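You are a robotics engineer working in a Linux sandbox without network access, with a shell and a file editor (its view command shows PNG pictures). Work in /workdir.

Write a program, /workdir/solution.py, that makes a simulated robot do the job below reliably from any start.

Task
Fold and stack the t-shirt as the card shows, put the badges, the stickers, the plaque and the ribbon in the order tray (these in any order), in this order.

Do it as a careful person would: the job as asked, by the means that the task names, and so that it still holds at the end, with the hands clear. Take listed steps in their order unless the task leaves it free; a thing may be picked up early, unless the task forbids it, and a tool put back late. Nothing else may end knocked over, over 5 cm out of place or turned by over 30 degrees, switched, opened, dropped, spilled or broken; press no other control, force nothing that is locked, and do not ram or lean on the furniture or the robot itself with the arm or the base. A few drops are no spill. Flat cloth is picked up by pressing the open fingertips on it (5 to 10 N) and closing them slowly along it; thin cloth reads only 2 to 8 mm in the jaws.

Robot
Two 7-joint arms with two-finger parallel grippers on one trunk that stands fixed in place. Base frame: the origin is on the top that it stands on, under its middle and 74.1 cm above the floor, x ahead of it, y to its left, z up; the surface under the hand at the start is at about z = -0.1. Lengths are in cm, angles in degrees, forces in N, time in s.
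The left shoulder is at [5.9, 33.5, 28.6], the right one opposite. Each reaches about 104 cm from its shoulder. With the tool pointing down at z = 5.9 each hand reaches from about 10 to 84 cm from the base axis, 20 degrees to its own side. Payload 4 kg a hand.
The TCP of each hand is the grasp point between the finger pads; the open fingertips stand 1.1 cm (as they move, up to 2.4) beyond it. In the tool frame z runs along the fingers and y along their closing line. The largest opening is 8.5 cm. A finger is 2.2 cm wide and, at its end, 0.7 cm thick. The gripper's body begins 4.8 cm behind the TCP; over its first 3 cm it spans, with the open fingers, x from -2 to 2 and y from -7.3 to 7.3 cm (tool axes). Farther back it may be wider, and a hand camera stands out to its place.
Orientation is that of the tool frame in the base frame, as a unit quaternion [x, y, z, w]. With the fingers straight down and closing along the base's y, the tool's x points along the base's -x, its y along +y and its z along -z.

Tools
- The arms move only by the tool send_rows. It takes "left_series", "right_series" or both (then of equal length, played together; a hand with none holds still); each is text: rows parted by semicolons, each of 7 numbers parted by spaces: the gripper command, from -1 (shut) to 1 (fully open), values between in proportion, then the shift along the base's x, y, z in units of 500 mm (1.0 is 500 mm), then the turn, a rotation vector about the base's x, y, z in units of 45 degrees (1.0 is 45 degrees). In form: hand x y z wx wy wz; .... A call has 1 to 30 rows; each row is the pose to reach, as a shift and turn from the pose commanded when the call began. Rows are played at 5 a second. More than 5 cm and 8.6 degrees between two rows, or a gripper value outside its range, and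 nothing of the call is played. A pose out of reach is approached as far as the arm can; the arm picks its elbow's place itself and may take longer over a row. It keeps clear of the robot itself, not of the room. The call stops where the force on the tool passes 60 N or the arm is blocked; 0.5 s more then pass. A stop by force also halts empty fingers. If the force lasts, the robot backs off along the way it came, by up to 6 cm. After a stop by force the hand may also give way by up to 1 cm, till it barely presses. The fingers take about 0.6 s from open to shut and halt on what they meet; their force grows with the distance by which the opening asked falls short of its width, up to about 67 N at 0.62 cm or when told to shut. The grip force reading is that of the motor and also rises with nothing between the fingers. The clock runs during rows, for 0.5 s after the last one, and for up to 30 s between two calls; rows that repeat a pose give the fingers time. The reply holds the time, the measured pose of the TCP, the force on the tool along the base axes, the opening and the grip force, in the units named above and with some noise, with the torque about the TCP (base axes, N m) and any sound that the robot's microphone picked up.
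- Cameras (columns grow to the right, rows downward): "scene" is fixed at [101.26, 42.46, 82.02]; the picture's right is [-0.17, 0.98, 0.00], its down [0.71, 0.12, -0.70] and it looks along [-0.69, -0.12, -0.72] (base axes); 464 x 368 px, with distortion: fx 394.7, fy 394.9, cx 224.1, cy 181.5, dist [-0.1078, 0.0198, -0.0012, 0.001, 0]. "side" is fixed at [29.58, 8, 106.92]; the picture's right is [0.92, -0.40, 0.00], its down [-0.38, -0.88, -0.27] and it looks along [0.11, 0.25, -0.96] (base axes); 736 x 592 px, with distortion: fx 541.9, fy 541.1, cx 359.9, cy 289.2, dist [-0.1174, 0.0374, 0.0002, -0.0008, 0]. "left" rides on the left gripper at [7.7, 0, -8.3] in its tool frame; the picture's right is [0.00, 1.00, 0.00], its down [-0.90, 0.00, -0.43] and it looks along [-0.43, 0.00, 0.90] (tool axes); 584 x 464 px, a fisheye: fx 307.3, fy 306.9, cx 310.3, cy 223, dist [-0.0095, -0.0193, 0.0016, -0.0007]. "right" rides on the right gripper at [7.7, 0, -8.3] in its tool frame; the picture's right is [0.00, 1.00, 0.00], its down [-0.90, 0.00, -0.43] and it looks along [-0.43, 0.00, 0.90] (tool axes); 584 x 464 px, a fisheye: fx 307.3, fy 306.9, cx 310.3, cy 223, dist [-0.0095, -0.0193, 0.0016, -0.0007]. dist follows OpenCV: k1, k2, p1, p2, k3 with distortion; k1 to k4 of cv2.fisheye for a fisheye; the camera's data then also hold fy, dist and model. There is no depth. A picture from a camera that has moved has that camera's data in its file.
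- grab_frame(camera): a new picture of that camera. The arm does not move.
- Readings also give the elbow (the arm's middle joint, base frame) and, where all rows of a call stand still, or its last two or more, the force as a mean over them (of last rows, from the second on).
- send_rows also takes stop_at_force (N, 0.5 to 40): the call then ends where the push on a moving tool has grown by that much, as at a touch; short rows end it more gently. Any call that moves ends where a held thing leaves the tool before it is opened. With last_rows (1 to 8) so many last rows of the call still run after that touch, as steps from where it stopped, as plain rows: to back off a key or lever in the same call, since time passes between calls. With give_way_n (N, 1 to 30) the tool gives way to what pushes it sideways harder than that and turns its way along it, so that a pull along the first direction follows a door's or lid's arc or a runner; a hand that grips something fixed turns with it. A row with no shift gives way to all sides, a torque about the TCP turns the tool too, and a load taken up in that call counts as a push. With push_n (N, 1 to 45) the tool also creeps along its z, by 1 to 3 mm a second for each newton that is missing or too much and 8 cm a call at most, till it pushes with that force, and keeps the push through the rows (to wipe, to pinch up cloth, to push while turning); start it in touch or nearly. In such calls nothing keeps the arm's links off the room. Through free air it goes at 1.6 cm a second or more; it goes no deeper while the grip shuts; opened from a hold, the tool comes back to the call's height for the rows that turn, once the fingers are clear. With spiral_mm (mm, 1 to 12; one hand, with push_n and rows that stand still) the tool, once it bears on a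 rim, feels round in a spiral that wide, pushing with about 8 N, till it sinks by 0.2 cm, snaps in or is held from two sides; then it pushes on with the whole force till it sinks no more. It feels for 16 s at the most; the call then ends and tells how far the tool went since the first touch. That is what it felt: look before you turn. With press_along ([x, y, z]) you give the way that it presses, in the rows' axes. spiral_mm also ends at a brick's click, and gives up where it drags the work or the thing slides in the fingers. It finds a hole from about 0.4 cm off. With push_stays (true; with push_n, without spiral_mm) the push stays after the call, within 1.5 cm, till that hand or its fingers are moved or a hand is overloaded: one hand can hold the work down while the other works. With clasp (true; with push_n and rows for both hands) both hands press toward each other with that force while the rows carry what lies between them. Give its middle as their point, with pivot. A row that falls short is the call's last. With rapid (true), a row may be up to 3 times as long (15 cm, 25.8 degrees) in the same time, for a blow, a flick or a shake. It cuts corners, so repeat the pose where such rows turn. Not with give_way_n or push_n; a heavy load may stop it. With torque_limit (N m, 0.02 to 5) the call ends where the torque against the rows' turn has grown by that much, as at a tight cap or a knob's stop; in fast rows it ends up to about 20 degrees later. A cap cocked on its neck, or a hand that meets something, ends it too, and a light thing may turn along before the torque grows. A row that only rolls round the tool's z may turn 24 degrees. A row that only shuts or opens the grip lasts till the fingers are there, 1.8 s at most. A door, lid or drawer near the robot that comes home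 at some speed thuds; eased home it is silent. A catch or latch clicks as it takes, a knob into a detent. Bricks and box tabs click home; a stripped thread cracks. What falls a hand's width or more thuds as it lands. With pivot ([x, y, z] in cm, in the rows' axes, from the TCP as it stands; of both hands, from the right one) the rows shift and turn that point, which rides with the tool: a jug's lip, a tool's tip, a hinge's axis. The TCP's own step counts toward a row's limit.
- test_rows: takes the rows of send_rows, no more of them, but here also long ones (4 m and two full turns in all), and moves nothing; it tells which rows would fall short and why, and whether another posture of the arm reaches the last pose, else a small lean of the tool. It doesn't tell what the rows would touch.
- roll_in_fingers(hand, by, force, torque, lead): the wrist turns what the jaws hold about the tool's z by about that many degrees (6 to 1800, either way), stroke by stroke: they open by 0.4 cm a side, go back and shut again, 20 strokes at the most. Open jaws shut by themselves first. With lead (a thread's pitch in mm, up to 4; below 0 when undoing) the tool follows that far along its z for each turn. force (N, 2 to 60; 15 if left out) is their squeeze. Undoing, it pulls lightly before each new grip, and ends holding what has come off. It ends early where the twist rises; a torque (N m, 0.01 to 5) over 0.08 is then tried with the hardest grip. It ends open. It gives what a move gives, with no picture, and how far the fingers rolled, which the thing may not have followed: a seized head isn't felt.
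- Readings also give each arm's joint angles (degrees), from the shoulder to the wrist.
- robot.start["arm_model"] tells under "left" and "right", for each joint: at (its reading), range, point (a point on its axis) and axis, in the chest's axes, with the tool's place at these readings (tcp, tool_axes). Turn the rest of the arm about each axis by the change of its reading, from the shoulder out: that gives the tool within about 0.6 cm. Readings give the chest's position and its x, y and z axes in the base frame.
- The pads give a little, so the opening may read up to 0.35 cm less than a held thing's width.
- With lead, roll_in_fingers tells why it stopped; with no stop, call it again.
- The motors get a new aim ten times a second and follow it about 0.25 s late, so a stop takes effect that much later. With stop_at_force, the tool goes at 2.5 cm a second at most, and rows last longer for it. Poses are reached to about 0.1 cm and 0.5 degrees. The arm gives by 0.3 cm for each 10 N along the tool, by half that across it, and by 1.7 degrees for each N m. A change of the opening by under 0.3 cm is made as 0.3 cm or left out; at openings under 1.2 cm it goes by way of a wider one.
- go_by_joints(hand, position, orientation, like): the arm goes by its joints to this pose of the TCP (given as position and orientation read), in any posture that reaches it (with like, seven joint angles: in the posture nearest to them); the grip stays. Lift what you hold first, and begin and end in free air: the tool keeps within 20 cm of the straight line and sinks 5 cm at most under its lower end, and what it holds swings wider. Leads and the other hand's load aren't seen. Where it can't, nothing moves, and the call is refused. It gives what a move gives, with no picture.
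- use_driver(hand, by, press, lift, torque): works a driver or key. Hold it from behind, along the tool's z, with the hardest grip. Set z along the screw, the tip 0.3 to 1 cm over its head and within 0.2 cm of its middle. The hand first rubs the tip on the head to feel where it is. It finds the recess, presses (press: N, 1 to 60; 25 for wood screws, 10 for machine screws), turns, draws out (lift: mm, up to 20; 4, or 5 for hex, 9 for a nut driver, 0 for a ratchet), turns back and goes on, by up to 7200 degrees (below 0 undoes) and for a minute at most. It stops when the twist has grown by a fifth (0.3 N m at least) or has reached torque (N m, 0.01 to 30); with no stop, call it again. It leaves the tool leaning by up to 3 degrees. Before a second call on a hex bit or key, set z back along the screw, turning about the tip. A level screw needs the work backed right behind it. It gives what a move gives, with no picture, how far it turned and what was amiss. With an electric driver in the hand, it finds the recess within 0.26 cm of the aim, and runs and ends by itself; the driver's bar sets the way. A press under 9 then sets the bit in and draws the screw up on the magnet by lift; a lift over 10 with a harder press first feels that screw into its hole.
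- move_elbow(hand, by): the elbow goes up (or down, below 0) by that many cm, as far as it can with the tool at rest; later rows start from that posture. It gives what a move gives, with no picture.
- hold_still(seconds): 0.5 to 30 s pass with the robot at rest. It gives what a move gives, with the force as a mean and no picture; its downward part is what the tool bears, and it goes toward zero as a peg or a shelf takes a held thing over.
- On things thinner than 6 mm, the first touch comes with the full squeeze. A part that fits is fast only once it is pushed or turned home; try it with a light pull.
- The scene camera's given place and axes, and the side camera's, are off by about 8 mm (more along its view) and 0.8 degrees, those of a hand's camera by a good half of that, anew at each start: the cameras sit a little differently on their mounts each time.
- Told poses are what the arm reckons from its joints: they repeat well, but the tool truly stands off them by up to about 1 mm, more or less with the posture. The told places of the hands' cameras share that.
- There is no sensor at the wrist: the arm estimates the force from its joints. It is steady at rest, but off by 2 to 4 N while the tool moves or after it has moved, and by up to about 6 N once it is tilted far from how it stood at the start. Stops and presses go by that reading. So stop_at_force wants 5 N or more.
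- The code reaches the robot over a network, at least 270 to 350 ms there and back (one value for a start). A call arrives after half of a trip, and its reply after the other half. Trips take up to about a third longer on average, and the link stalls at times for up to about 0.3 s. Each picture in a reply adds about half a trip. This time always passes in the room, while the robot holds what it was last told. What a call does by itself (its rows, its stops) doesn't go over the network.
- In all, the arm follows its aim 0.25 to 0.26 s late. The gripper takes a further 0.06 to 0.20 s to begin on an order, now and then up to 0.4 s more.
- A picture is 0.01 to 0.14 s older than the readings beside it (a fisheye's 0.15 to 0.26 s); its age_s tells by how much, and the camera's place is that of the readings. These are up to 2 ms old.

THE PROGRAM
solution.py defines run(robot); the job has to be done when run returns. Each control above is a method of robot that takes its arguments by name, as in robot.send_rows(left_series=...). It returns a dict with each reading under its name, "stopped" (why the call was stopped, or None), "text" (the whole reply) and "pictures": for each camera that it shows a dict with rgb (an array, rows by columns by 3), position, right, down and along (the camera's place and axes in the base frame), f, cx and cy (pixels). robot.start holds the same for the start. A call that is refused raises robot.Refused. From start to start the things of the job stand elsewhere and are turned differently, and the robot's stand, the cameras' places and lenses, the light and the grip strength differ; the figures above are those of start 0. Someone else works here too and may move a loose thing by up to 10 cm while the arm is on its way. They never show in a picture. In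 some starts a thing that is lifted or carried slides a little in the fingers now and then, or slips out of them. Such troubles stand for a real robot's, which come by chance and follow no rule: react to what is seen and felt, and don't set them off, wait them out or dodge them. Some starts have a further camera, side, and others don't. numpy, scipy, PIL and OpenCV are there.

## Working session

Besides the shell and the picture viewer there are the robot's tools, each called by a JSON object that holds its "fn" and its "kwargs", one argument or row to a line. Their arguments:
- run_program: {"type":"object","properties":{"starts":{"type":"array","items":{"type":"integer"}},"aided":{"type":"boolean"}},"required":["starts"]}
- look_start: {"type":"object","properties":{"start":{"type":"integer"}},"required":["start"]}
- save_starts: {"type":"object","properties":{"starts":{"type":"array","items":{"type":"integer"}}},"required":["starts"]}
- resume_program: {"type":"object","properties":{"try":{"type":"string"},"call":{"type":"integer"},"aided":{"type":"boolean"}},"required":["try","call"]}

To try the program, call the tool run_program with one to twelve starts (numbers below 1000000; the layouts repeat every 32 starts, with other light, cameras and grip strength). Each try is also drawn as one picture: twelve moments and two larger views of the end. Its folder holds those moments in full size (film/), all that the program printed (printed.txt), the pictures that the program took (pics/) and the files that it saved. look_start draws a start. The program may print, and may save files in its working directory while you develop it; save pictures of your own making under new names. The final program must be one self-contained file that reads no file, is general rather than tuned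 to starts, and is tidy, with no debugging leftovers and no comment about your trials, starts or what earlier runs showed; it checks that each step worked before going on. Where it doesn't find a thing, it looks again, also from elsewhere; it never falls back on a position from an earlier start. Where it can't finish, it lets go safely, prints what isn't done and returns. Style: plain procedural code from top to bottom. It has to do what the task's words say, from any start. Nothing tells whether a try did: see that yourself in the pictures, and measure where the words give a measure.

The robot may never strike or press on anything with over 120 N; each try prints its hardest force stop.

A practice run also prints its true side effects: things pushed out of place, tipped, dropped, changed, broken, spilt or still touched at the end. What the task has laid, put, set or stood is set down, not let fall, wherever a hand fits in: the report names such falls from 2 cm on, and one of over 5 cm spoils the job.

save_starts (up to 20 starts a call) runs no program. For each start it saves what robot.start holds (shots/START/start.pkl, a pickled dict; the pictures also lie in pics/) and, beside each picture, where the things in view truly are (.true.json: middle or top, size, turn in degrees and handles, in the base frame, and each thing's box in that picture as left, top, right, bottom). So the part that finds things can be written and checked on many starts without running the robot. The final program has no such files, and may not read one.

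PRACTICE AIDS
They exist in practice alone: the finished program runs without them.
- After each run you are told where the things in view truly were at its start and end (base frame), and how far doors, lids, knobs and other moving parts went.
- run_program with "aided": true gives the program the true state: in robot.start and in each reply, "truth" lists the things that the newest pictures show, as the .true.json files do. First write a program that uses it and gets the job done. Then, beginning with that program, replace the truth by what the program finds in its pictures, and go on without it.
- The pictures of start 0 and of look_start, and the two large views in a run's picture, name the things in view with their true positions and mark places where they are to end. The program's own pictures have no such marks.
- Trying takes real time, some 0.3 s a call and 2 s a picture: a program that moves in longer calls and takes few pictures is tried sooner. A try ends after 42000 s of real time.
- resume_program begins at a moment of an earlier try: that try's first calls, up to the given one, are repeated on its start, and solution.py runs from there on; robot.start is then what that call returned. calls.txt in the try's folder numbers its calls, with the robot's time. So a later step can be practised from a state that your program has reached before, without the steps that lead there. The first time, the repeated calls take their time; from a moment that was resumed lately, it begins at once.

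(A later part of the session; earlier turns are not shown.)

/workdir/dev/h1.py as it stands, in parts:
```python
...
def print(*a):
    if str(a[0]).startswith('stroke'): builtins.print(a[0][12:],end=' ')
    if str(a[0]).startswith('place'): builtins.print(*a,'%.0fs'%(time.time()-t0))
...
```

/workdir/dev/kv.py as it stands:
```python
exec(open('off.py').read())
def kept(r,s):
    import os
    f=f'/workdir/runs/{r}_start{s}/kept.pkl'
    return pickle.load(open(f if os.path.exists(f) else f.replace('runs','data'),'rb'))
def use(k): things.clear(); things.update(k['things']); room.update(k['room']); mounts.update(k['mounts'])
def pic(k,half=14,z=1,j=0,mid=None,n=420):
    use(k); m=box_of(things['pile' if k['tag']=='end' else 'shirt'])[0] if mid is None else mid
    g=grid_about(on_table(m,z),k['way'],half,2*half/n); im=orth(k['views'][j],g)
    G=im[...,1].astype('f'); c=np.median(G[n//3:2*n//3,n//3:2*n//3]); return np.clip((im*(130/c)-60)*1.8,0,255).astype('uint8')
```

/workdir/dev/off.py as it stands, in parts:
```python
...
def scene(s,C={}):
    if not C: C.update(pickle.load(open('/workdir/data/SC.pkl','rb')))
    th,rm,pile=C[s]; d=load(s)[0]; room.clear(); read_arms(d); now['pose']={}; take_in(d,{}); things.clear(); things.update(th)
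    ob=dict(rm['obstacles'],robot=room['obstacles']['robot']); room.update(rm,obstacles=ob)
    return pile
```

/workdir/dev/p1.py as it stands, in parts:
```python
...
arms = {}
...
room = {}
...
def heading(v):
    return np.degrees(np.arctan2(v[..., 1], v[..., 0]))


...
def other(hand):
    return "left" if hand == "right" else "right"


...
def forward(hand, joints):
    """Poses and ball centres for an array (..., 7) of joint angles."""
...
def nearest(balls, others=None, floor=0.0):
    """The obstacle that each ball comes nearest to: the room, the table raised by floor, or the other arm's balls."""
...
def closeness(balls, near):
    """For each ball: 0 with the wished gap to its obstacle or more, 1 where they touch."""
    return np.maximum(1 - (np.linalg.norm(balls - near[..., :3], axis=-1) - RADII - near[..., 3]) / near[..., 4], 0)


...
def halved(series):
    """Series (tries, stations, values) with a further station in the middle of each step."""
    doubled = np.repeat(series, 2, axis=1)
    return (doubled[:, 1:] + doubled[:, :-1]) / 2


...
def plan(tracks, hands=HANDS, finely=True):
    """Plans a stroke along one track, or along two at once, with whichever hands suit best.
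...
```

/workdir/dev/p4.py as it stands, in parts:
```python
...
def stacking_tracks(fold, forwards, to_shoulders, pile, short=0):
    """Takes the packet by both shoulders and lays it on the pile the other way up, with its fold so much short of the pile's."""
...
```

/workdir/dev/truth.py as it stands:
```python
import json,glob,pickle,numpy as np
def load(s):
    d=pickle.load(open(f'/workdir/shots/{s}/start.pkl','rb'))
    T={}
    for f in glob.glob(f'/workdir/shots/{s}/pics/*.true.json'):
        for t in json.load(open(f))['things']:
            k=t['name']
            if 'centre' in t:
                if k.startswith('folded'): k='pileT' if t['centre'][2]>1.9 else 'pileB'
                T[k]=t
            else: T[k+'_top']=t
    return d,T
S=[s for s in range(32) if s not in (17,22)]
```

```bash
cd /workdir/dev; cat p2.py p3.py
```

```text
# ---------------------------------------------------------------- seeing

# A colour is a hue, how far it may be off, and the least saturation.
GREEN, BLUE = (132, 36, 0.26), (219, 22, 0.3)
mounts = {hand: np.eye(4) for hand in HANDS}


def view_of(picture, hand):
    """A hand camera's picture with its colours evened out and a mask of what the robot itself does not hide."""
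    f, cx, cy = picture["f"], picture["cx"], picture["cy"]
    rows, columns = np.indices(picture["rgb"].shape[:2])
    across, down = np.abs(columns - cx) / f, (rows - cy) / f
    fingers = down > np.where(across < 0.27, 0.52, np.maximum(0.1, 0.55 * across - 0.13)) * (now["opening"][hand] > 8)
    view = {"hand": hand, "lens": np.array([[f, 0, cx], [0, picture["fy"], cy], [0, 0, 1]]), "dist": np.array(picture["dist"], float),
            "told": pose_from(np.c_[picture["right"], picture["down"], picture["along"]], picture["position"]),
            "grey": cv2.cvtColor(picture["rgb"], cv2.COLOR_RGB2GRAY), "clear": np.uint8((np.hypot(across, down) < 1.02) & ~fingers)}
    own, others = (spheres(forward(h, now["joints"][h])[1], RADII) for h in (hand, other(hand)))
    balls = np.r_[own[:-len(HAND_BALLS)], others, room["obstacles"]["robot"]]
    sizes = f * (balls[:, 3] + 1.5) / np.linalg.norm(balls[:, :3] - picture["position"], axis=1)
    for (column, row), size in zip(pixels_of(view, balls[:, :3]), sizes):
        cv2.circle(view["clear"], (int(column), int(row)), int(size), 0, -1)
    rgb = cv2.GaussianBlur(picture["rgb"].astype(np.float32), (0, 0), 0.7)
    for dull in (0.33, 0.2):
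        plain = (view["clear"] > 0) & (cv2.cvtColor(rgb, cv2.COLOR_RGB2HSV)[..., 1] < dull)
        rgb *= 128 / np.median(np.r_[rgb[plain], [[128] * 3]], axis=0)
    view["hsv"] = cv2.cvtColor(rgb, cv2.COLOR_RGB2HSV)
    return view


def snap(robot, hand):
    return view_of(robot.grab_frame(camera=hand)["pictures"][hand], hand)


def pixels_of(view, points):
    camera = view["told"] @ mounts[view["hand"]]
    local = (points - camera[:3, 3]) @ camera[:3, :3]
    reach = np.linalg.norm(local[..., :2], axis=-1, keepdims=True) + 1e-9
    angle = np.arctan2(reach, local[..., 2:])
    bent = np.where(angle < 1.3, angle * np.polyval(np.r_[view["dist"][::-1], 1], angle ** 2), 100)
    return local[..., :2] * bent / reach * view["lens"].diagonal()[:2] + view["lens"][:2, 2]


def coloured(view, colour):
    hue, saturation, value = cv2.split(view["hsv"])
    return (np.abs(wrap(hue - colour[0])) < colour[1]) & (saturation > colour[2]) & (value > 25)


def grid_about(middle, forwards, half, cell):
    """A level square of points; its first index runs along forwards, its second to the right of that."""
    steps = np.arange(-half, half, cell) + cell / 2
    return middle + steps[:, None, None] * forwards + steps[:, None] * right_of(forwards)


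def shares(views, grid, colours):
    """For each colour, the share of the views that show it at each point; and which points are seen at all."""
    seen, shown = 0.0, 0.0
    for view in views:
        pixels = pixels_of(view, grid).astype(np.float32)
        sample = lambda mask: cv2.remap(np.float32(mask * view["clear"]), pixels, None, cv2.INTER_LINEAR)
        seen = seen + sample(np.ones(view["hsv"].shape[:2]))
        shown = shown + np.array([sample(coloured(view, colour)) for colour in colours])
    return shown / np.maximum(seen, max(len(views) / 4.5, 1)), seen > 0.99


def matched_rays(views):
    """For the marks that two views have in common: the numbers of both views and the rays in each camera's axes."""
    sift, matcher, marks = cv2.SIFT_create(900, contrastThreshold=0.025), cv2.BFMatcher(), []
    for number, view in enumerate(views):
        keys, looks = sift.detectAndCompute(view["grey"], view["clear"])
        if len(keys) > 5:
            pixels = np.array([[key.pt for key in keys]]) - 0.25
            flat = cv2.fisheye.undistortPoints(pixels, view["lens"], view["dist"])[0]
            marks.append((number, unit(np.c_[flat, np.ones(len(flat))]), looks))
    numbers, rays = [], []
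    for (i, rays_i, looks_i), (j, rays_j, looks_j) in itertools.combinations(marks, 2):
        for best, second in matcher.knnMatch(looks_i, looks_j, k=2):
            if best.distance < 0.75 * second.distance:
                numbers.append((i, j))
                rays.append((rays_i[best.queryIdx], rays_j[best.trainIdx]))
    if len(rays) < 50:
        raise Trouble("the pictures have too little in common")
    return np.array(numbers), np.array(rays)


def crossings(views, numbers, rays):
    """Where pairs of rays come closest, by what angle (radians) they miss, and whether they cross at a good angle."""
    cameras = np.array([view["told"] @ mounts[view["hand"]] for view in views])[numbers]
    a, b = np.einsum("nkij,nkj->kni", cameras[..., :3, :3], rays)
    base, normal = cameras[:, 1, :3, 3] - cameras[:, 0, :3, 3], np.cross(a, b)
    sine = np.linalg.norm(normal, axis=1)
    depth_a, depth_b = ((np.cross(base, ray) * normal).sum(1) / sine ** 2 for ray in (b, a))
    miss = (base * normal).sum(1) / np.linalg.norm(np.c_[np.cross(base, a), np.cross(base, b)], axis=1)
    return cameras[:, 0, :3, 3] + depth_a[:, None] * a, miss, (np.minimum(depth_a, depth_b) > 12) & (sine > 0.12)


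def calibrate(views):
    """Finds how the cameras truly sit on the hands. Returns the places of the marks that the views have in common."""
    numbers, rays = matched_rays(views)

    def misses(errors):
        for hand, error in zip(HANDS, errors.reshape(2, 6)):
            mounts[hand] = pose_from(Rotation.from_rotvec(error[:3], degrees=True).as_matrix(), error[3:])
        miss = crossings(views, numbers, rays)[1] / tolerance
        return np.r_[miss / np.hypot(1, miss), errors]

    errors = np.zeros(12)
    for tolerance in (0.02, 0.006, 0.002):
        errors = optimize.least_squares(misses, errors).x
    misses(errors)
    points, miss, sound = crossings(views, numbers, rays)
    return points[sound & (np.abs(miss) < 0.003)]


# ---------------------------------------------------------------- finding the things

ITEMS = ("ribbon", "plaque", "stickers", "badges")  # by their hues, from purple through red to yellow
# For each thing: its colour, the least and the most area that it covers, and the height of its outline.
looks = {"shirt": (GREEN, 120, 2000, 0.4), "pile": (GREEN, 250, 900, 3.0), "tray": (BLUE, 200, 600, 3.1)}
things = {}
FOUR_SIDES, TWO_SIDES = (135, 45, -45, -135), (45, -45)


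def patches(mask, grid):
    mask = cv2.morphologyEx(np.uint8(mask), cv2.MORPH_CLOSE, np.ones((3, 3)))
    return [grid[c[:, 0, 1], c[:, 0, 0]] for c in cv2.findContours(mask, cv2.RETR_EXTERNAL, cv2.CHAIN_APPROX_NONE)[0] if len(c) > 12]


def hull_of(outline):
    return cv2.convexHull(np.float32(outline[:, :2]))


def area_of(outline):
    return cv2.contourArea(hull_of(outline))


def distance_from(outline, points):
    """How far points lie outside the convex hull of an outline; below 0 inside."""
    corners = hull_of(outline)[:, 0]
    sides = unit(np.roll(corners, -1, 0) - corners)
    normals = np.c_[sides[:, 1], -sides[:, 0]]
    return (points[..., :2] @ normals.T - (normals * corners).sum(1)).max(-1)


def box_of(outline):
    """Middle, direction of the long side, length and width of the tightest rectangle round an outline."""
    middle, sides, angle = cv2.minAreaRect(hull_of(outline))
    return on_table(np.r_[middle, 0]), toward(np.float64(angle + 90 * (sides[1] > sides[0]))), max(sides), min(sides)


def note_card(marks):
    """The card is the steep plane with the most marks. The arms keep off it and off whatever is behind it."""
    marks = marks[(marks[:, 2] > 3) & (marks[:, 2] < 45) & (np.linalg.norm(marks, axis=1) < 130)]
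    if len(marks) < 60:
        return
    a, b, c = marks[np.random.default_rng(0).integers(len(marks), size=(3, 400))]
    normals = unit(np.cross(b - a, c - a) + 1e-9)
    within = (np.abs(marks @ normals.T - (normals * a).sum(1)) < 0.6) & (np.abs(normals[:, 2]) < 0.55)
    marks = marks[within[:, within.sum(0).argmax()]]
    if len(marks) < 60:
        return
    marks = marks[cKDTree(marks).query(marks, 3)[0][:, -1] < 4]
    middle = marks.mean(0)
    normal = np.linalg.svd(marks - middle, full_matrices=False)[2][2]
    back = unit(normal * [1, 1, 0]) * np.sign(normal[:2] @ middle[:2])
    side, slope = right_of(back), UP - back * normal[2] / (normal @ back)
    across = (marks - middle) @ side
    foot = middle - slope * middle[2] + np.outer(np.linspace(across.min() - 2, across.max() + 2, 12), side)
    room["back"], room["card"] = back, np.r_[foot - 2.5 * back, foot + 20 * back]
    room["obstacles"]["card"] = spheres(np.concatenate([foot + slope * z + 2.5 * back for z in np.linspace(2, 28, 7)]), 3.2)
    room["obstacles"]["wall"] = half_space(foot[0] + 32 * slope, -back, 4.0)


def note_things(views):
    """Picks the things out of the patches of colour on which the views agree."""
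    grid = grid_about(on_table(25 * toward(0), 1.8), toward(0), 95, 0.4)
    within_reach = np.min([np.linalg.norm(grid - arms[hand]["foot"], axis=-1) for hand in HANDS], 0) < 92
    searched = within_reach & ((grid - room["card"][0]) @ room["back"] < 18) & (distance_from(room["card"], grid) > 0)

    def sized(mask, least, most):
        return [p for p in patches(mask & searched, grid) if least < area_of(p) < most and box_of(p)[2] < 3.6 * box_of(p)[3]]

    hues = np.arange(258, 425, 6)
    green, blue, *bright = shares(views, grid, [GREEN, BLUE] + [(hue, 9, 0.4) for hue in hues])[0]
    cloth, trays = sized(green > 0.6, *looks["shirt"][1:3]), sized(blue > 0.6, *looks["tray"][1:3])
    squareness = lambda p: area_of(p) / np.prod(box_of(p)[2:])
    if len(cloth) < 2 or not trays:
        return
    things["pile"], things["tray"] = max(cloth, key=squareness), max(trays, key=squareness)
    things["shirt"] = max((p for p in cloth if p is not things["pile"]), key=area_of)
    small, chosen = [], []
    for hue, share in zip(hues, bright):
        for patch in sized(share > 0.55, 7, 45) + sized(share > 0.8, 7, 45):
            outside = distance_from(patch, grid)
            if box_of(patch)[2] < 9 and share[outside < 0].max() > 0.85 and share[np.abs(outside - 3) < 1].mean() < 0.22:
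                small.append((share[outside < 0].sum(), hue, patch))
    for _, hue, patch in sorted(small, key=lambda entry: -entry[0]):
        if all(distance_from(taken, patch.mean(0)) > 0.5 for taken in cloth + [entry[1] for entry in chosen]):
            chosen.append((hue, patch))
    chosen.sort(key=lambda entry: sum(distance_from(things[name], entry[1].mean(0)) for name in ("pile", "tray")))
    if len(chosen) >= len(ITEMS):
        for name, (hue, patch) in zip(ITEMS, sorted(chosen[:len(ITEMS)], key=lambda entry: entry[0])):
            things[name], looks[name] = patch, ((hue, 15, 0.3), 9, 60, 2.5)


def keep_off(names):
    """Makes the rims of these things obstacles for the arms."""
    rims = [on_table(things[name][::max(round(len(things[name]) / box_of(things[name])[2]), 1)], 2.4) for name in names]
    room["obstacles"]["things"] = spheres(np.concatenate(rims + [np.zeros((0, 3))]), 0.9, 2.0)


def plan_round(spot, closing, rolls, hands=HANDS, leans=np.zeros((4, 2))):
    """A stroke that rolls a hand above a spot, so that its camera looks from several sides."""
    strokes = [plan([[station(spot, closing + way * roll, lean, twist=60, tilt=20) for roll, lean in zip(rolls, leans)]], hands) for way in (1, -1)]
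    effort = lambda stroke: stroke["cost"] + sum(np.abs(joints[0] - now["joints"][h]).max() for h, joints in stroke["joints"].items()) / 300
    return min(strokes, key=effort)


def look_round(robot, stroke):
    (hand, poses), = stroke["poses"].items()
    views = [snap(robot, hand)]
    for start, end in zip(stroke["marks"], stroke["marks"][1:]):
        move(robot, {hand: [(pose, FULLY_OPEN) for pose in poses[start + 1:end + 1]]})
        views.append(snap(robot, hand))
    return views


def survey(robot):
    """Looks all round with both hands, from further places if need be."""
    views = [snap(robot, hand) for hand in HANDS]
    between = np.mean([now["pose"][hand][1, 3] for hand in HANDS])
    for ahead, aside, height in ((30, between, 36), (36, between / 3, 42), (28, 1.4 * between, 42)):
        rounds = {}
        for hand, sign in zip(HANDS, (1, -1)):
            spot, leans = np.array([ahead, aside + 19 * sign, height]), np.array([[0, 0], [-14, 0], [0, 0], [-8, -10 * sign]])
            stroke = plan_round(spot, heading(spot - arms[hand]["foot"]) + 90, FOUR_SIDES, [hand], leans)
            if stroke["cost"] < 10:
                rounds[hand] = stroke
        travel(robot, {hand: stroke["joints"][hand][0] for hand, stroke in rounds.items()})
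        for stroke in rounds.values():
            views += look_round(robot, stroke)
        note_card(calibrate(views))
        if "card" in room:
            note_things(views)
        if ITEMS[0] in things:
            things["shirt"] = trace(views, "shirt")[0]
            return
    raise Trouble("not all things of the job are to be seen")


def open_hands(robot, hands=HANDS):
    ways = {hand: [(now["pose"][hand], FULLY_OPEN)] for hand in hands if now["opening"][hand] < FULLY_OPEN}
    if ways:
        move(robot, ways)


def trace(views, name, height=None):
    """A thing's outline near its last known place, or None; and whether all of it is seen."""
    colour, least, most, usual = looks[name]
    last, _, length, _ = box_of(things[name])
    grid = grid_about(on_table(last, height or usual), toward(0), length / 2 + 16, 0.1 if name in ITEMS else 0.15)
    (share,), seen = shares(views, grid, [colour])
    found = [p for p in patches(share > min(0.5 + 0.03 * len(views), 0.75), grid) if least / 2 < area_of(p) < most]
    if name in ITEMS:
        found = [p for p in found if all(distance_from(things[n], p.mean(0)) > -0.5 for n in ITEMS + ("pile",) if n != name)]
    if not found:
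        return None, False
    outline = min(found, key=lambda p: (np.linalg.norm(p.mean(0) - last) + 10) / area_of(p))
    rim = grid[seen & ~ndimage.binary_erosion(seen, iterations=2)]
    return outline, area_of(outline) > least and np.sum(cKDTree(rim).query(outline)[0] < 0.2) < 3


def look_at(robot, name, above, rolls=FOUR_SIDES, height=None):
    """Measures a thing's outline from above, with further looks until all of it is seen. Returns the views."""
    last, lengthwise, _, _ = box_of(things[name])
    views, aim = [], last
    open_hands(robot)
    for attempt in range(6):
        stroke = plan_round(on_table(aim, above), heading(lengthwise) + 45, rolls)
        if stroke["cost"] < 20:
            get_ready(robot, stroke)
            views += look_round(robot, stroke)
        outline, whole = trace(views, name, height) if views else (None, False)
        if outline is None:
            views, aim, above = [], last + 10 * toward(137.0 * attempt), min(above + 6, 42)
        elif whole and np.linalg.norm(box_of(outline)[0] - aim) < above / 4 or attempt >= 2:
            things[name] = outline
            return views
        else:
            views, aim, rolls = [], box_of(outline)[0], FOUR_SIDES
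    raise Trouble(f"the {name} cannot be found")


def has_moved(view, name, least_share):
    """Whether a view shows that a thing no longer lies where it was measured."""
    middle, _, length, _ = box_of(things[name])
    grid = grid_about(on_table(middle, looks[name][3]), toward(0), length / 2 + 4, 0.2)
    (shown,), seen = shares([view], grid, [(looks[name][0][0], 70 if name in ITEMS else 180, 0.15)])
    inside = seen & (distance_from(things[name], grid) < -0.3)
    return inside.sum() > 50 and shown[inside].mean() < least_share


def leeway_on_table(points):
    """How far points are from all that stands on the table, except the shirt. The table is known to reach
    as far as things stand on it."""
    ring = toward(np.arange(0, 360, 30))
    standing = [things[name] for name in things if name != "shirt"] + [5.2 * ring] + [arms[h]["foot"] + 6.2 * ring for h in HANDS]
    axes = np.array([room["back"], -room["back"], right_of(room["back"]), -right_of(room["back"])])
    edges = (np.concatenate(standing + [room["card"][:12] + 6 * room["back"]]) @ axes.T).max(0)
    return np.min([(edges - points @ axes.T).min(-1) + 1] + [distance_from(p, points) for p in standing + [room["card"]]], 0)


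def feel_table(robot):
    """Touches a bare spot near the shirt with shut fingers, to learn the table's height."""
    spots = grid_about(things["shirt"].mean(0), toward(0), 30, 2).reshape(-1, 3)
    bare = np.minimum(leeway_on_table(spots), distance_from(things["shirt"], spots))
    spot = spots[np.argmin(5 * np.maximum(9 - bare, 0) + np.linalg.norm(spots - 32 * toward(0), axis=1))]
    stroke = plan([[station(on_table(spot, height), 0, twist=200, tilt=5) for height in (HOVER + 3, 0)]])
    get_ready(robot, stroke)
    (hand, poses), = stroke["poses"].items()
    move(robot, {hand: [(shifted(poses[-1], 2 * UP), 0)]})
    move(robot, {hand: [(shifted(poses[-1], -2.5 * UP), 0)]}, pace=0.16, stop_at_force=7)
    touched, pose, push = now["reply"]["stopped"], measured_pose(hand), now["reply"][hand + "_ft_force"][2]
    move(robot, {hand: [(shifted(pose, UP), 0), (poses[0], FULLY_OPEN)]})
    if not touched:
        raise Trouble("the table was not felt")
    room["table"] = pose[2, 3] - abs(pose[2, 0])
```

```bash
cd /workdir/dev; cat off.py h1.py h1.sh; cat t49.py; ls ../data | tr '\n' ' ' | cut -c1-1500
```

```text
# offline helpers
import glob,time,sys
for f in 'p1 p2 p3 p4 p5'.split(): exec(compile(open(f'/workdir/dev/{f}.py').read(),f+'.py','exec'))
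from truth import load,S,pickle
from montage import montage
np.set_printoptions(precision=1,suppress=True,linewidth=200)
S11=[0,1,4,9,10,13,18,19,21,25,26,28]
def mk(p):
    h=p['hand']; M=p['pose']; z=M[:3,2]
    st=plan([[station(M[:3,3],heading(M[:3,1]),np.degrees(-z),5,5)]],[h]); now['joints'][h]=st['joints'][h][0]
    v=view_of(p,h); v['rgb']=p['rgb']; return v
def load11(s):
    D=pickle.load(open(f'/workdir/data/011_start{s}/data.pkl','rb')); T=load(s)[1]
    read_arms(D['start']); now['pose']={}; take_in(D['start'],{})
    V={'survey':[dict(view_of(D['start']['pictures'][h],h),rgb=D['start']['pictures'][h]['rgb']) for h in HANDS]}
    mk(D['survey'][4])
    for k in D:
        if k!='start': V[k]=V.get(k,[])+[mk(p) for p in D[k]]
    room['table']=T['badges']['foot_top_z'][0]
    return V,T
def orth(v,g): return cv2.remap(v['rgb'],pixels_of(v,g).astype('f'),None,cv2.INTER_LINEAR)[::-1,:,::-1].copy()
def scene(s,C={}):
    if not C: C.update(pickle.load(open('/workdir/data/SC.pkl','rb')))
    th,rm,pile=C[s]; d=load(s)[0]; room.clear(); read_arms(d); now['pose']={}; take_in(d,{}); things.clear(); things.update(th)
    ob=dict(rm['obstacles'],robot=room['obstacles']['robot']); room.update(rm,obstacles=ob)
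    return pile
# kinematic dry run of the cloth part
exec(open('kv.py').read()); from fake import Fake
import builtins,os
K=kept('014',11); SH=[np.c_[(k['things']['shirt']-k['at'])@k['way'],(k['things']['shirt']-k['at'])@right_of(k['way'])] for k in K]
c,s_=np.cos(.152),np.sin(.152); SH[0]=(SH[0]-[6,5.4])@np.array([[c,s_],[-s_,c]]); SH[3]*=[1,.93]; SH[4]=SH[4]*[.95,.93]+[2.2-11,0]
SEED=int(os.environ.get('SEED',0)); os.makedirs('/workdir/data/bp',exist_ok=True)
def show(*a): pass
def snap(r,h): return None
def trace(v,name,h=None): return things[name],True
_la=look_at
def look_at(robot,name,*a):
    global stage
    _la(robot,name,*a); F=sys._getframe(1); L=F.f_locals; c=F.f_code.co_name
    if name!='shirt': return
    if c=='stack' or c=='fold_hem' and len(a)==1: builtins.print('PULL',end=' '); return
    way=L['forwards']; at=L['hem'] if 'hem' in L else box_of(things['shirt'])[0]-(11+L['pile']['length']/2)*way
    if stage<2: at=at+rng.normal(size=3)*[.9,.9,0]; way=toward(heading(way)+rng.normal()*1.5)
    things['shirt']=at+SH[stage]@[way,right_of(way)]
    stage+=1
def fold_shirt(robot,v):
    keep_off(ITEMS + ("tray", "pile")); pile = measure_pile(robot); forwards = fold_sides(robot, lay_out(robot, pile), pile); fold_hem(robot, forwards, pile); stack(robot, forwards, pile)
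    offs=iter([pile['short'],0,0,0]); globals()['look_at_stack']=lambda r,p:(_la(r,'pile',27),next(offs)*p['forwards'])[1]
    neaten(robot,pile); builtins.print('short',pile['short'],end=' ' if robot.worst<.75 else ' w%.2f '%robot.worst+robot.why)
def layers_left_behind(*a): return False
def print_on(*a): return np.tile(PILE['fold'],(300*(a[2]>1),1))
_cc=carry_cloth
def carry_cloth(robot,*a):
    pickle.dump((a,dict(now['joints']),dict(things)),open(f'/tmp/tr{s}_{stage}.pkl','wb')); builtins.print('%.1f'%a[0]['cost'],end=' '); robot.worst=0; r=_cc(robot,*a); builtins.print(end='| ' if robot.worst<.75 else 'w%.2f '%robot.worst+robot.why+'\n'); return r
def print(*a):
    if str(a[0]).startswith('stroke'): builtins.print(a[0][12:],end=' ')
    if str(a[0]).startswith('place'): builtins.print(*a,'%.0fs'%(time.time()-t0))
_bp=best_place
def best_place(*a):
    f=f'/workdir/data/bp/{s}_{len(a[0])}_{stage and SEED+1}.pkl'
    if os.environ.get('NEW') or not os.path.exists(f): r=_bp(*a); pickle.dump(r,open(f,'wb'))
    return pickle.load(open(f,'rb'))
_tr=travel
def travel(robot,goals):
    try: _tr(robot,goals)
    except Trouble: pickle.dump((s,dict(now['joints']),goals),open(f'/tmp/fail{s}.pkl','wb')); raise
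for s in map(int,sys.argv[1:]):
    rng=np.random.default_rng(SEED*100+s); t0=time.time()
    PILE=scene(s); stage=0; f=Fake(s,globals()); now['opening']=dict.fromkeys(HANDS,8.5); builtins.print('==',s,end=' ')
    try: fold_shirt(f,None); builtins.print(f.r['time'],flush=True)
    except Trouble as e: import traceback; builtins.print('TROUBLE',stage,e,[x.name for x in traceback.extract_tb(e.__traceback__)][2:],now['joints'],flush=True)
export OMP_NUM_THREADS=1 OPENBLAS_NUM_THREADS=1
python3 h1.py 0 1 2 3 4 5 6 7 8 9 10 11 12 13 > /tmp/o1 2>&1 & python3 h1.py 14 15 16 18 19 20 21 23 24 25 26 27 28 29 31 > /tmp/o2 2>&1; wait; cat /tmp/o1 /tmp/o2
exec(open('kv.py').read())
for s in (25,11,18,7):
    pile=scene(s); forwards=pile['forwards']; print(s,pile['fold'],heading(forwards))
    spots = [spot for share in (0.19, 0.42, 0.65) for spot in hem_corners_at(pile["fold"] + share * pile["length"] * forwards, forwards, 5.4)]
    stroke = plan([[station(on_table(spot, height), heading(forwards) + 90, twist=8, tilt=8, level=True) for spot, height in [(spots[0], HOVER + 1)] + [(spot, 4.2) for spot in spots]]])
    (h,J),=stroke['joints'].items(); print(h,stroke['cost'],J[0],J[-1],np.degrees(np.arccos(-stroke['poses'][h][stroke['marks'],2,2])).round(),np.degrees(np.arcsin(stroke['poses'][h][stroke['marks'],2,1])).round())
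009_start107 009_start11 009_start139 009_start171 009_start203 009_start235 009_start267 009_start299 009_start331 009_start363 009_start43 009_start75 011_start0 011_start1 011_start10 011_start13 011_start18 011_start19 011_start21 011_start25 011_start26 011_start28 011_start4 011_start9 014_start0 014_start1 014_start10 014_start11 014_start13 014_start18 014_start19 014_start21 014_start25 014_start26 014_start28 014_start4 016_start0 016_start1 016_start10 016_start13 016_start14 016_start16 016_start19 016_start2 016_start20 016_start26 016_start8 016_start9 021_start0 021_start1 021_start10 021_start13 021_start14 021_start16 021_start19 021_start2 021_start20 021_start26 021_start4 021_start8 022_start11 022_start12 022_start15 022_start23 022_start24 022_start27 022_start29 022_start3 022_start31 022_start5 022_start6 022_start7 023_start0 023_start1 023_start11 023_start12 023_start14 023_start18 023_start20 023_start25 023_start26 023_start28 023_start8 023_start9 025_start35 025_start36 025_start37 025_start39 025_start427 025_start44 025_start47 025_start50 025_start57 025_start58 025_start59 025_start62 026_start34 026_start36 026_start37 026_start38 026_start427 026_start44 026_start47 026_start50 026_start51 026_start56 026_start57 026_start59 C.pkl R015.pkl SC.pkl bp ik_left.pkl ik_right.pkl 
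```

```bash
cd /workdir/dev; cat p5.py; cat fake.py; cat kv.py | head -30
```

```text
# ---------------------------------------------------------------- the order tray

TIP_HEIGHT = 0.7
CARRY_HEIGHT = 4.7
CARTON_GRIP, FIRM_GRIP = 1.6, 5.0


def finger_points(middle, closing, opening):
    """Points that cover both fingers, seen from above."""
    across, along = np.meshgrid([-1.1, 0, 1.1], np.outer([-1, 1], opening / 2 + np.array([0, 1.3])).ravel())
    return middle + along.reshape(-1, 1) * toward(closing) + across.reshape(-1, 1) * toward(closing + 90)


def grips_on(name):
    """Ways to grip an item, the roomiest first: the fingers' leeway, the heading of the closing line, the item's width."""
    middle, lengthwise, length, width = box_of(things[name])
    is_round = area_of(things[name]) < 0.86 * length * width and length < 1.25 * width
    grips = []
    for turn in range(0, 180, 15) if is_round else (90, 0):
        closing = heading(lengthwise) + turn
        size = np.ptp(things[name] @ toward(closing))
        fingers = finger_points(middle, closing, size + 1)
        leeway = min(distance_from(things[n], fingers).min() for n in things if n != name)
        if size < FULLY_OPEN - 0.9:
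            grips.append((min(leeway, 1.5 if is_round or turn else 0.1), closing, size))
    return sorted(grips, reverse=True)


def places_in_tray(name, closing, size, placed):
    """Pairs of a place and a turn at which the item and the fingers fit into the tray, with the most room left over first."""
    middle, lengthwise, length, width = box_of(things["tray"])
    lengthwise = lengthwise * np.sign(lengthwise @ (middle - room["card"].mean(0)))
    centre = box_of(things[name])[0]
    shape = np.r_[things[name][::6], finger_points(centre, closing, size + 0.4), [centre]] - centre
    spots = grid_about(middle, lengthwise, length / 2, 0.5).reshape(-1, 3)
    options = []
    for quarter in range(4):
        turn = wrap(heading(lengthwise) + 90 * quarter - closing)
        covered = spots[:, None] + Rotation.from_euler("z", turn, degrees=True).apply(shape)
        leeway = np.min([-distance_from(things["tray"], covered) - 0.5] + [distance_from(things[n], covered) for n in placed], (0, 2))
        offsets = covered - middle
        costs = 20 * np.maximum(1.2 - leeway, 0) ** 2 - (offsets @ lengthwise).min(1) - 0.3 * (offsets @ right_of(lengthwise)).min(1)
        options.append((costs.min() + abs(turn) / 100, spots[np.argmin(costs)], turn))
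    return sorted(options, key=lambda option: option[0])


def placing_track(place, closing):
    return [station(on_table(place, height), closing, twist=4, tilt=4) for height in (TIP_HEIGHT + CARRY_HEIGHT, TIP_HEIGHT, HOVER)]


def item_stroke(name, placed):
    """An item that stands beside the pile is first taken past it."""
    middle, options = box_of(things[name])[0], []
    past = middle + room["back"] * max(((things["pile"] - middle) @ room["back"]).max() + 3, 0)
    for leeway, closing, size in grips_on(name)[:4]:
        for cost, place, turn in places_in_tray(name, closing, size, placed)[:3]:
            stroke = plan([placing_track(middle, closing)[::-1] + placing_track(past, closing)[:1] + placing_track(place, closing + turn)])
            stroke.update(size=size, opening=min(size + 1 + 2 * np.clip(leeway, 0, 0.6), FULLY_OPEN))
            options.append((stroke["cost"] + cost - 8 * leeway, stroke))
    if not options:
        raise Trouble(f"the {name} cannot be gripped")
    return min(options, key=lambda option: option[0])[1]


def grip_gently(robot, hand, size, force):
    """Shuts the fingers until they press with a force. Returns whether they hold something of the expected size.
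    The gripper makes no change as small as one of these steps, so each goes by way of a wider opening."""
    for opening in np.arange(size, max(size - 2, 1.2), -force / 32):
        move(robot, {hand: [(now["pose"][hand], opening + wider) for wider in (0.52, 0.52, 0, 0)]})
        if now["reply"][hand + "_gripper_force"] > force and robot.hold_still(seconds=0.5)[hand + "_gripper_force"] > 0.7 * force:
            return now["reply"][hand + "_width"] < size + 0.9
    return False


def lower(robot, hand, pose):
    """Lowers a held item until it bears on something. Returns whether it came down as far as the pose."""
    move(robot, {hand: [(shifted(pose, -0.5 * UP), now["opening"][hand])]}, pace=0.35, stop_at_force=6)
    return now["pose"][hand][2, 3] < pose[2, 3] + 1.6


def let_go_and_rise(robot, hand):
    pose, loose = now["pose"][hand], min(max(now["reply"][hand + "_width"] + 0.9, 2), FULLY_OPEN)
    rise = max(room["table"] + HOVER - pose[2, 3], 1) * UP
    move(robot, {hand: [(pose, loose)] * 3 + [(shifted(pose, rise / 3), loose), (shifted(pose, rise), loose)]}, pace=[1, 1, 1, 2, 4])


def free_hands(robot):
    """Sets down whatever the hands hold, opens them and raises them."""
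    for hand in HANDS:
        pose = now["pose"][hand]
        if now["reply"][hand + "_gripper_force"] > CARTON_GRIP / 2 and holding(hand):
            lower(robot, hand, pose_from(pose[:3, :3], on_table(pose[:3, 3], TIP_HEIGHT)))
    for hand in HANDS:
        let_go_and_rise(robot, hand)


def put_in_tray(robot, name, placed, least_share):
    """One try at taking an item to a free place in the tray. It is put back if that place turns out not to be free."""
    stroke = item_stroke(name, placed)
    (hand, poses), = stroke["poses"].items()
    _, down, lifted, _, over, set_down, _ = stroke["marks"]
    get_ready(robot, stroke)
    move(robot, {hand: [(shifted(poses[down], 7.5 * UP), FULLY_OPEN)]})
    if has_moved(snap(robot, hand), name, least_share):
        raise Trouble(f"the {name} has been moved")
    move(robot, {hand: [(shifted(poses[down], height * UP), stroke["opening"]) for height in (7.5, 7.5, 6, 4)]})
    move(robot, {hand: [(shifted(poses[down], -0.3 * UP), stroke["opening"])]}, stop_at_force=10)
    if now["reply"]["stopped"] or not grip_gently(robot, hand, stroke["size"], CARTON_GRIP if name == "badges" else FIRM_GRIP):
        raise Trouble(f"the fingers missed the {name}")
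    way = [(pose, now["opening"][hand]) for pose in poses[lifted:over + 1]]
    try:
        move(robot, {hand: way}, pace=2.5)
        if has_moved(snap(robot, hand), "tray", least_share) or not lower(robot, hand, poses[set_down]):
            move(robot, {hand: way[::-1]}, pace=2.5)
            lower(robot, hand, poses[down])
    finally:
        carried = now["pose"][hand] @ np.linalg.inv(poses[down])
        things[name] = things[name] @ carried[:3, :3].T + carried[:3, 3]
    let_go_and_rise(robot, hand)


def in_tray(name):
    return distance_from(things["tray"], things[name]).max() < 0.3


def fill_tray(robot):
    for name in ITEMS:
        look_at(robot, name, HOVER + 3)
    tried = []
    for _ in range(3 * len(ITEMS)):
        look_at(robot, "tray", 24, TWO_SIDES)
        placed = [name for name in ITEMS if in_tray(name)]
        if len(placed) == len(ITEMS):
            return
        name = max((n for n in ITEMS[::-1] if n not in placed), key=lambda n: min(grips_on(n)[0][0], 0.6))
        try:
            tried.append(name)
            put_in_tray(robot, name, placed, 0.6 / tried.count(name))  # glare can hide much of a thing that has not moved
        except Trouble as trouble:
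            print("Trying again:", trouble)
            free_hands(robot)
        look_at(robot, name, HOVER + 3)
    raise Trouble("not all things would go into the tray")
import sys, numpy as np
from truth import load
from scipy.spatial.transform import Rotation as R
class Fake:
    """Kinematic stand-in with min-norm IK."""
    class Refused(Exception): pass
    def __init__(s, n, g, truth=None):
        d, T = load(n); s.start = d; s.r = dict(d); d['truth'] = list(T.values()); s.truth = truth; s.n = 0; s.g = g; s.worst = 0
    def set(s, h, q):
        M = s.g['forward'](h, q)[0]
        s.r[h + '_joint angles'] = q.tolist(); s.r[h + '_position'] = M[:3, 3] - 2.4 * M[:3, 2]; s.r[h + '_orientation'] = R.from_matrix(M[:3, :3]).as_quat()
    def ik(s, h, q, p, rot):
        lo, hi = s.g['arms'][h]['range']
        for i in range(12):
            M = s.g['forward'](h, q + .01 * np.eye(8, 7, -1))[0]
            e = np.c_[(p - M[:, :3, 3] + 2.4 * M[:, :3, 2]) / 100, (rot * R.from_matrix(M[:, :3, :3]).inv()).as_rotvec()]
            if np.abs(e[0]).max() < 2e-4: return q, True
            J = (e[0] - e[1:]).T / np.radians(.01)
            q = np.clip(q + np.degrees(J.T @ np.linalg.solve(J @ J.T + 1e-4 * np.eye(6), e[0])), lo, hi)
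        return q, np.abs(e[0]).max() < 3e-3
    def send_rows(s, **k):
        s.r = dict(s.r, stopped=None); Q2 = {}
        for h in ('left', 'right'):
            q = np.array(s.r[h + '_joint angles']); Q2[h] = q[None]
            if h + '_series' in k:
                a = np.array([r.split() for r in k[h + '_series'].split(';')], float); assert len(a) <= 30
                P = np.r_[np.zeros((1, 3)), a[:, 1:4] * 50]; Q = R.from_rotvec(np.r_[np.zeros((1, 3)), a[:, 4:] * 45], degrees=True)
                assert np.linalg.norm(np.diff(P, axis=0), axis=1).max() < 5, 'step'
                assert np.degrees((Q[1:] * Q[:-1].inv()).magnitude()).max() < 8.6, 'turn'
                p0, r0 = np.array(s.r[h + '_position']), R.from_quat(s.r[h + '_orientation']); qs = []; ok = True
                for i in range(1, len(P)):
                    if 'stop_at_force' in k and (p0 + P[i])[2] < 2.4: ok = False; s.r['stopped'] = 'touch'
                    if ok: q, ok = s.ik(h, q, p0 + P[i], Q[i] * r0)
                    qs.append(q)
                s.set(h, q); Q2[h] = np.array(qs)
                s.r[h + '_width'] = max(.4, round((a[-1, 0] + 1) * 4.25, 2))
        l, r = np.broadcast_arrays(Q2['left'], Q2['right'])
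        G = s.g
        for h, a_, b_ in (('left', l, r), ('right', r, l)):
            B = G['forward'](h, a_)[1]; N = G['nearest'](B, G['forward'](G['other'](h), b_)[1]); c = G['closeness'](B, N); i, j = np.unravel_index(c.argmax(), c.shape)
            if c.max() > s.worst: s.worst = c.max(); s.why = f"{h[0]} row {i}/{len(c)} ball {j} tip {G['forward'](h, a_[i])[0][:3, 3]} obs {N[i, j, :4] if N[i, j, 3] < 99 else N[i, j, :3] / 1e5} q{a_[i].round()}"
        s.r['time'] = round(s.r['time'] + len(a) * .2 + .8, 1)
        return s.r
    def go_by_joints(s, hand, position, orientation, like):
        s.r = dict(s.r, stopped=None); s.r['time'] = round(s.r['time'] + .9 + np.abs(np.array(like) - s.r[hand + '_joint angles']).max() / 40, 1); s.set(hand, np.array(like)); return s.r
    def grab_frame(s, camera):
        return dict(s.start, truth=s.truth(s) if s.truth else s.start['truth'])
exec(open('off.py').read())
def kept(r,s):
    import os
    f=f'/workdir/runs/{r}_start{s}/kept.pkl'
    return pickle.load(open(f if os.path.exists(f) else f.replace('runs','data'),'rb'))
def use(k): things.clear(); things.update(k['things']); room.update(k['room']); mounts.update(k['mounts'])
def pic(k,half=14,z=1,j=0,mid=None,n=420):
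    use(k); m=box_of(things['pile' if k['tag']=='end' else 'shirt'])[0] if mid is None else mid
    g=grid_about(on_table(m,z),k['way'],half,2*half/n); im=orth(k['views'][j],g)
    G=im[...,1].astype('f'); c=np.median(G[n//3:2*n//3,n//3:2*n//3]); return np.clip((im*(130/c)-60)*1.8,0,255).astype('uint8')
```

```bash
cd /workdir/dev; export OMP_NUM_THREADS=1; cat > t50.py <<'E'
exec(open('kv.py').read())
def why(st):
    out=[]
    B={h:forward(h,halved(halved(J[None]))[0])[1] for h,J in st['joints'].items()}
    for h in B:
        N=nearest(B[h],B.get(other(h))); c=closeness(B[h],N); i,j=np.unravel_index(c.argmax(),c.shape)
        out.append(f"{h[0]} {c.max():.2f} at {i/4:.0f}/{len(c)//4} ball {j} obs {N[i,j,:4] if N[i,j,3]<99 else N[i,j,:3]/1e5}")
    return ' | '.join(out)
if __name__=='__main__':
  for s,r,n in ((25,None,0),(25,'025',57),(11,None,0),(11,'026',427),(18,None,0),(18,'026',50)):
    pile=scene(s)
    if r:
        k=[k for k in kept(r,n) if k.get('pile')][0]; ob=room['obstacles']['robot']; use(k); room['obstacles']['robot']=ob; pile=k['pile']
    print(s,n,pile['fold'],heading(pile['forwards']).round(), arms['right']['foot'])
    middle=pile['fold']+pile['forwards']*pile['length']/2
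    for short in (0,3,5,7,9,11,13):
        st=plan([t[-7:] for t in stacking_tracks(middle,pile['forwards'],pile['length']-1,pile,short)])
        print('  ',short,'%.1f'%st['cost'],st['index'],why(st))
E
python3 t50.py
```

```text
25 0 [ -3.9 -53.1  -0.5] 3.0 [  6. -33.   0.]
   0 2205.3 {'left': 0, 'right': 1} l 2.13 at 1/12 ball 19 obs [  6.  -33.   22.    4.9] | r 0.00 at 0/12 ball 0 obs [  6.  -33.   28.6   7.5]
   3 737.1 {'left': 0, 'right': 1} l 1.71 at 0/12 ball 19 obs [  6.  -33.   22.    4.9] | r 0.00 at 0/12 ball 0 obs [  6.  -33.   28.6   7.5]
   5 18.7 {'left': 0, 'right': 1} l 0.73 at 0/12 ball 15 obs [  6.  -33.   28.6   7.5] | r 0.00 at 0/12 ball 0 obs [  6.  -33.   28.6   7.5]
   7 10796.7 {'left': 1, 'right': 0} l 2.93 at 6/12 ball 16 obs [ 20.4 -44.8  14.9   2.7] | r 2.93 at 6/12 ball 13 obs [ 20.2 -44.9  16.    4.2]
   9 6.4 {'left': 0, 'right': 1} l 0.32 at 0/12 ball 15 obs [  6.  -33.   22.    4.9] | r 0.00 at 0/12 ball 0 obs [  6.  -33.   28.6   7.5]
   11 4.2 {'left': 0, 'right': 1} l 0.24 at 0/12 ball 15 obs [  6.  -33.   28.6   7.5] | r 0.00 at 0/12 ball 0 obs [  6.  -33.   28.6   7.5]
   13 3.0 {'left': 0, 'right': 1} l 0.19 at 0/12 ball 15 obs [  6.  -33.   28.6   7.5] | r 0.00 at 0/12 ball 0 obs [  6.  -33.   28.6   7.5]
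25 57 [ -4.1 -53.1  -0.5] 3.0 [  6. -33.   0.]
   0 909.0 {'left': 0, 'right': 1} l 1.79 at 1/12 ball 21 obs [  6.  -33.   22.    4.9] | r 0.00 at 0/12 ball 0 obs [  6.  -33.   28.6   7.5]
   3 798.6 {'left': 0, 'right': 1} l 1.74 at 0/12 ball 19 obs [  6.  -33.   22.    4.9] | r 0.00 at 0/12 ball 0 obs [  6.  -33.   28.6   7.5]
   5 20.4 {'left': 0, 'right': 1} l 0.71 at 0/12 ball 15 obs [  6.  -33.   22.    4.9] | r 0.00 at 0/12 ball 0 obs [  6.  -33.   28.6   7.5]
   7 9615.4 {'left': 1, 'right': 0} l 2.86 at 6/12 ball 16 obs [ 20.1 -44.9  14.8   2.7] | r 2.86 at 6/12 ball 13 obs [ 20.2 -44.9  16.1   4.2]
   9 6.7 {'left': 0, 'right': 1} l 0.33 at 0/12 ball 15 obs [  6.  -33.   28.6   7.5] | r 0.00 at 0/12 ball 0 obs [  6.  -33.   28.6   7.5]
   11 4.2 {'left': 0, 'right': 1} l 0.23 at 0/12 ball 15 obs [  6.  -33.   28.6   7.5] | r 0.00 at 0/12 ball 0 obs [  6.  -33.   28.6   7.5]
   13 3.0 {'left': 0, 'right': 1} l 0.18 at 0/12 ball 15 obs [  6.  -33.   28.6   7.5] | r 0.00 at 0/12 ball 0 obs [  6.  -33.   28.6   7.5]
11 0 [  2.2 -52.   -0.1] 8.0 [  6. -33.   0.]
   0 958.7 {'left': 0, 'right': 1} l 1.81 at 2/12 ball 19 obs [  6.  -33.   17.    4.9] | r 0.00 at 0/12 ball 0 obs [  6.  -33.   28.6   7.5]
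   3 10.8 {'left': 0, 'right': 1} l 0.40 at 0/12 ball 15 obs [  6.  -33.   28.6   7.5] | r 0.00 at 6/12 ball 15 obs [ 27.6 -45.   16.7   2.8]
   5 5.6 {'left': 0, 'right': 1} l 0.28 at 0/12 ball 15 obs [  6.  -33.   28.6   7.5] | r 0.00 at 0/12 ball 0 obs [  6.  -33.   28.6   7.5]
   7 3.4 {'left': 0, 'right': 1} l 0.20 at 0/12 ball 15 obs [  6.  -33.   28.6   7.5] | r 0.00 at 0/12 ball 0 obs [  6.  -33.   28.6   7.5]
   9 2.2 {'left': 0, 'right': 1} l 0.16 at 2/12 ball 13 obs [  6.  -33.   28.6   7.5] | r 0.00 at 0/12 ball 0 obs [  6.  -33.   28.6   7.5]
   11 2.4 {'left': 0, 'right': 1} l 0.13 at 0/12 ball 13 obs [  6.  -33.   28.6   7.5] | r 0.00 at 0/12 ball 0 obs [  6.  -33.   28.6   7.5]
   13 2.6 {'left': 0, 'right': 1} l 0.15 at 2/12 ball 14 obs [  6.  -33.   28.6   7.5] | r 0.00 at 0/12 ball 0 obs [  6.  -33.   28.6   7.5]
11 427 [  2.3 -52.   -0. ] 8.0 [  6. -33.   0.]
   0 1389.1 {'left': 0, 'right': 1} l 1.94 at 2/12 ball 19 obs [  6.  -33.   17.    4.9] | r 0.05 at 8/12 ball 14 obs [ 29.4 -56.8   2.4   0.9]
   3 10.7 {'left': 0, 'right': 1} l 0.38 at 0/12 ball 15 obs [  6.  -33.   28.6   7.5] | r 0.06 at 8/12 ball 14 obs [ 31.  -54.    2.4   0.9]
   5 5.5 {'left': 0, 'right': 1} l 0.28 at 0/12 ball 15 obs [  6.  -33.   28.6   7.5] | r 0.11 at 8/12 ball 14 obs [ 33.4 -54.4   2.4   0.9]
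   7 3.3 {'left': 0, 'right': 1} l 0.20 at 0/12 ball 15 obs [  6.  -33.   28.6   7.5] | r 0.05 at 8/12 ball 14 obs [ 33.4 -54.4   2.4   0.9]
   9 2.2 {'left': 0, 'right': 1} l 0.16 at 2/12 ball 13 obs [  6.  -33.   28.6   7.5] | r 0.04 at 8/12 ball 14 obs [ 36.2 -55.6   2.4   0.9]
   11 2.4 {'left': 0, 'right': 1} l 0.16 at 2/12 ball 14 obs [  6.  -33.   28.6   7.5] | r 0.05 at 9/12 ball 13 obs [ 41.  -52.    2.4   0.9]
   13 2.6 {'left': 0, 'right': 1} l 0.15 at 2/12 ball 14 obs [  6.  -33.   28.6   7.5] | r 0.06 at 8/12 ball 13 obs [ 41.  -52.    2.4   0.9]
18 0 [ -8.3 -61.1  -0.4] 0.0 [  6. -33.   0.]
   0 14.0 {'left': 0, 'right': 1} l 0.47 at 0/14 ball 18 obs [  6.  -33.   22.    4.9] | r 0.05 at 14/14 ball 0 obs [ 22.2 -35.2  39.1   4.6]
   3 5.4 {'left': 0, 'right': 1} l 0.24 at 0/12 ball 17 obs [  6.  -33.   22.    4.9] | r 0.05 at 12/12 ball 0 obs [ 23.1 -34.9  39.7   4.6]
   5 7.1 {'left': 0, 'right': 1} l 0.30 at 2/12 ball 21 obs [  6.  -33.   17.    4.9] | r 0.00 at 0/12 ball 0 obs [  6.  -33.   28.6   7.5]
   7 6.2 {'left': 0, 'right': 1} l 0.22 at 0/12 ball 16 obs [  6.  -33.   28.6   7.5] | r 0.01 at 12/12 ball 1 obs [ 23.3 -34.2  43.    4.6]
   9 5.2 {'left': 0, 'right': 1} l 0.56 at 0/12 ball 16 obs [  6.  -33.   28.6   7.5] | r 0.08 at 0/12 ball 0 obs [ 16.1 -38.9  40.9   4.3]
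   11 5.4 {'left': 0, 'right': 1} l 0.40 at 0/12 ball 16 obs [  6.  -33.   28.6   7.5] | r 0.03 at 0/12 ball 0 obs [ 16.9 -38.3  41.5   4.3]
   13 5.7 {'left': 0, 'right': 1} l 0.25 at 0/12 ball 21 obs [  6.  -33.   28.6   7.5] | r 0.02 at 0/12 ball 0 obs [ 17.4 -37.7  42.1   4.3]
18 50 [ -8.2 -61.3  -0.4] -0.0 [  6. -33.   0.]
   0 12.2 {'left': 0, 'right': 1} l 0.48 at 0/12 ball 18 obs [  6.  -33.   17.    4.9] | r 0.05 at 12/12 ball 0 obs [ 22.1 -35.3  38.9   4.6]
   3 5.1 {'left': 0, 'right': 1} l 0.23 at 0/12 ball 17 obs [  6.  -33.   22.    4.9] | r 0.05 at 12/12 ball 0 obs [ 23.  -35.   39.5   4.6]
   5 4.7 {'left': 0, 'right': 1} l 0.20 at 2/12 ball 17 obs [  6.  -33.   28.6   7.5] | r 0.09 at 8/12 ball 14 obs [ 23.8 -69.2   2.    0.9]
   7 5.9 {'left': 0, 'right': 1} l 0.20 at 0/12 ball 16 obs [  6.  -33.   28.6   7.5] | r 0.04 at 8/12 ball 14 obs [ 23.8 -69.2   2.    0.9]
   9 5.2 {'left': 0, 'right': 1} l 0.16 at 0/12 ball 16 obs [  6.  -33.   28.6   7.5] | r 0.10 at 8/12 ball 14 obs [ 26.6 -68.4   2.    0.9]
   11 5.4 {'left': 0, 'right': 1} l 0.38 at 0/12 ball 16 obs [  6.  -33.   28.6   7.5] | r 0.05 at 8/12 ball 14 obs [ 26.6 -68.4   2.    0.9]
   13 5.7 {'left': 0, 'right': 1} l 0.25 at 0/12 ball 21 obs [  6.  -33.   28.6   7.5] | r 0.05 at 8/12 ball 14 obs [ 29.4 -68.8   2.    0.9]
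```

```bash
cd /workdir; ls runs/026_start57 runs/026_start57/film | head -40; ls shots | tr '\n' ' '
```

```text
runs/026_start57:
calls.txt
film
film.png
log.txt
pics
printed.txt
solution.py

runs/026_start57/film:
00_0s.png
01_5s.png
02_13s.png
03_21s.png
04_29s.png
05_36s.png
06_36s.png
07_43s.png
08_48s.png
09_55s.png
10_92s.png
11_94s.png
0 1 10 11 12 13 14 15 16 18 19 2 20 21 23 24 25 26 27 28 29 3 30 31 4 5 6 7 8 9 
```

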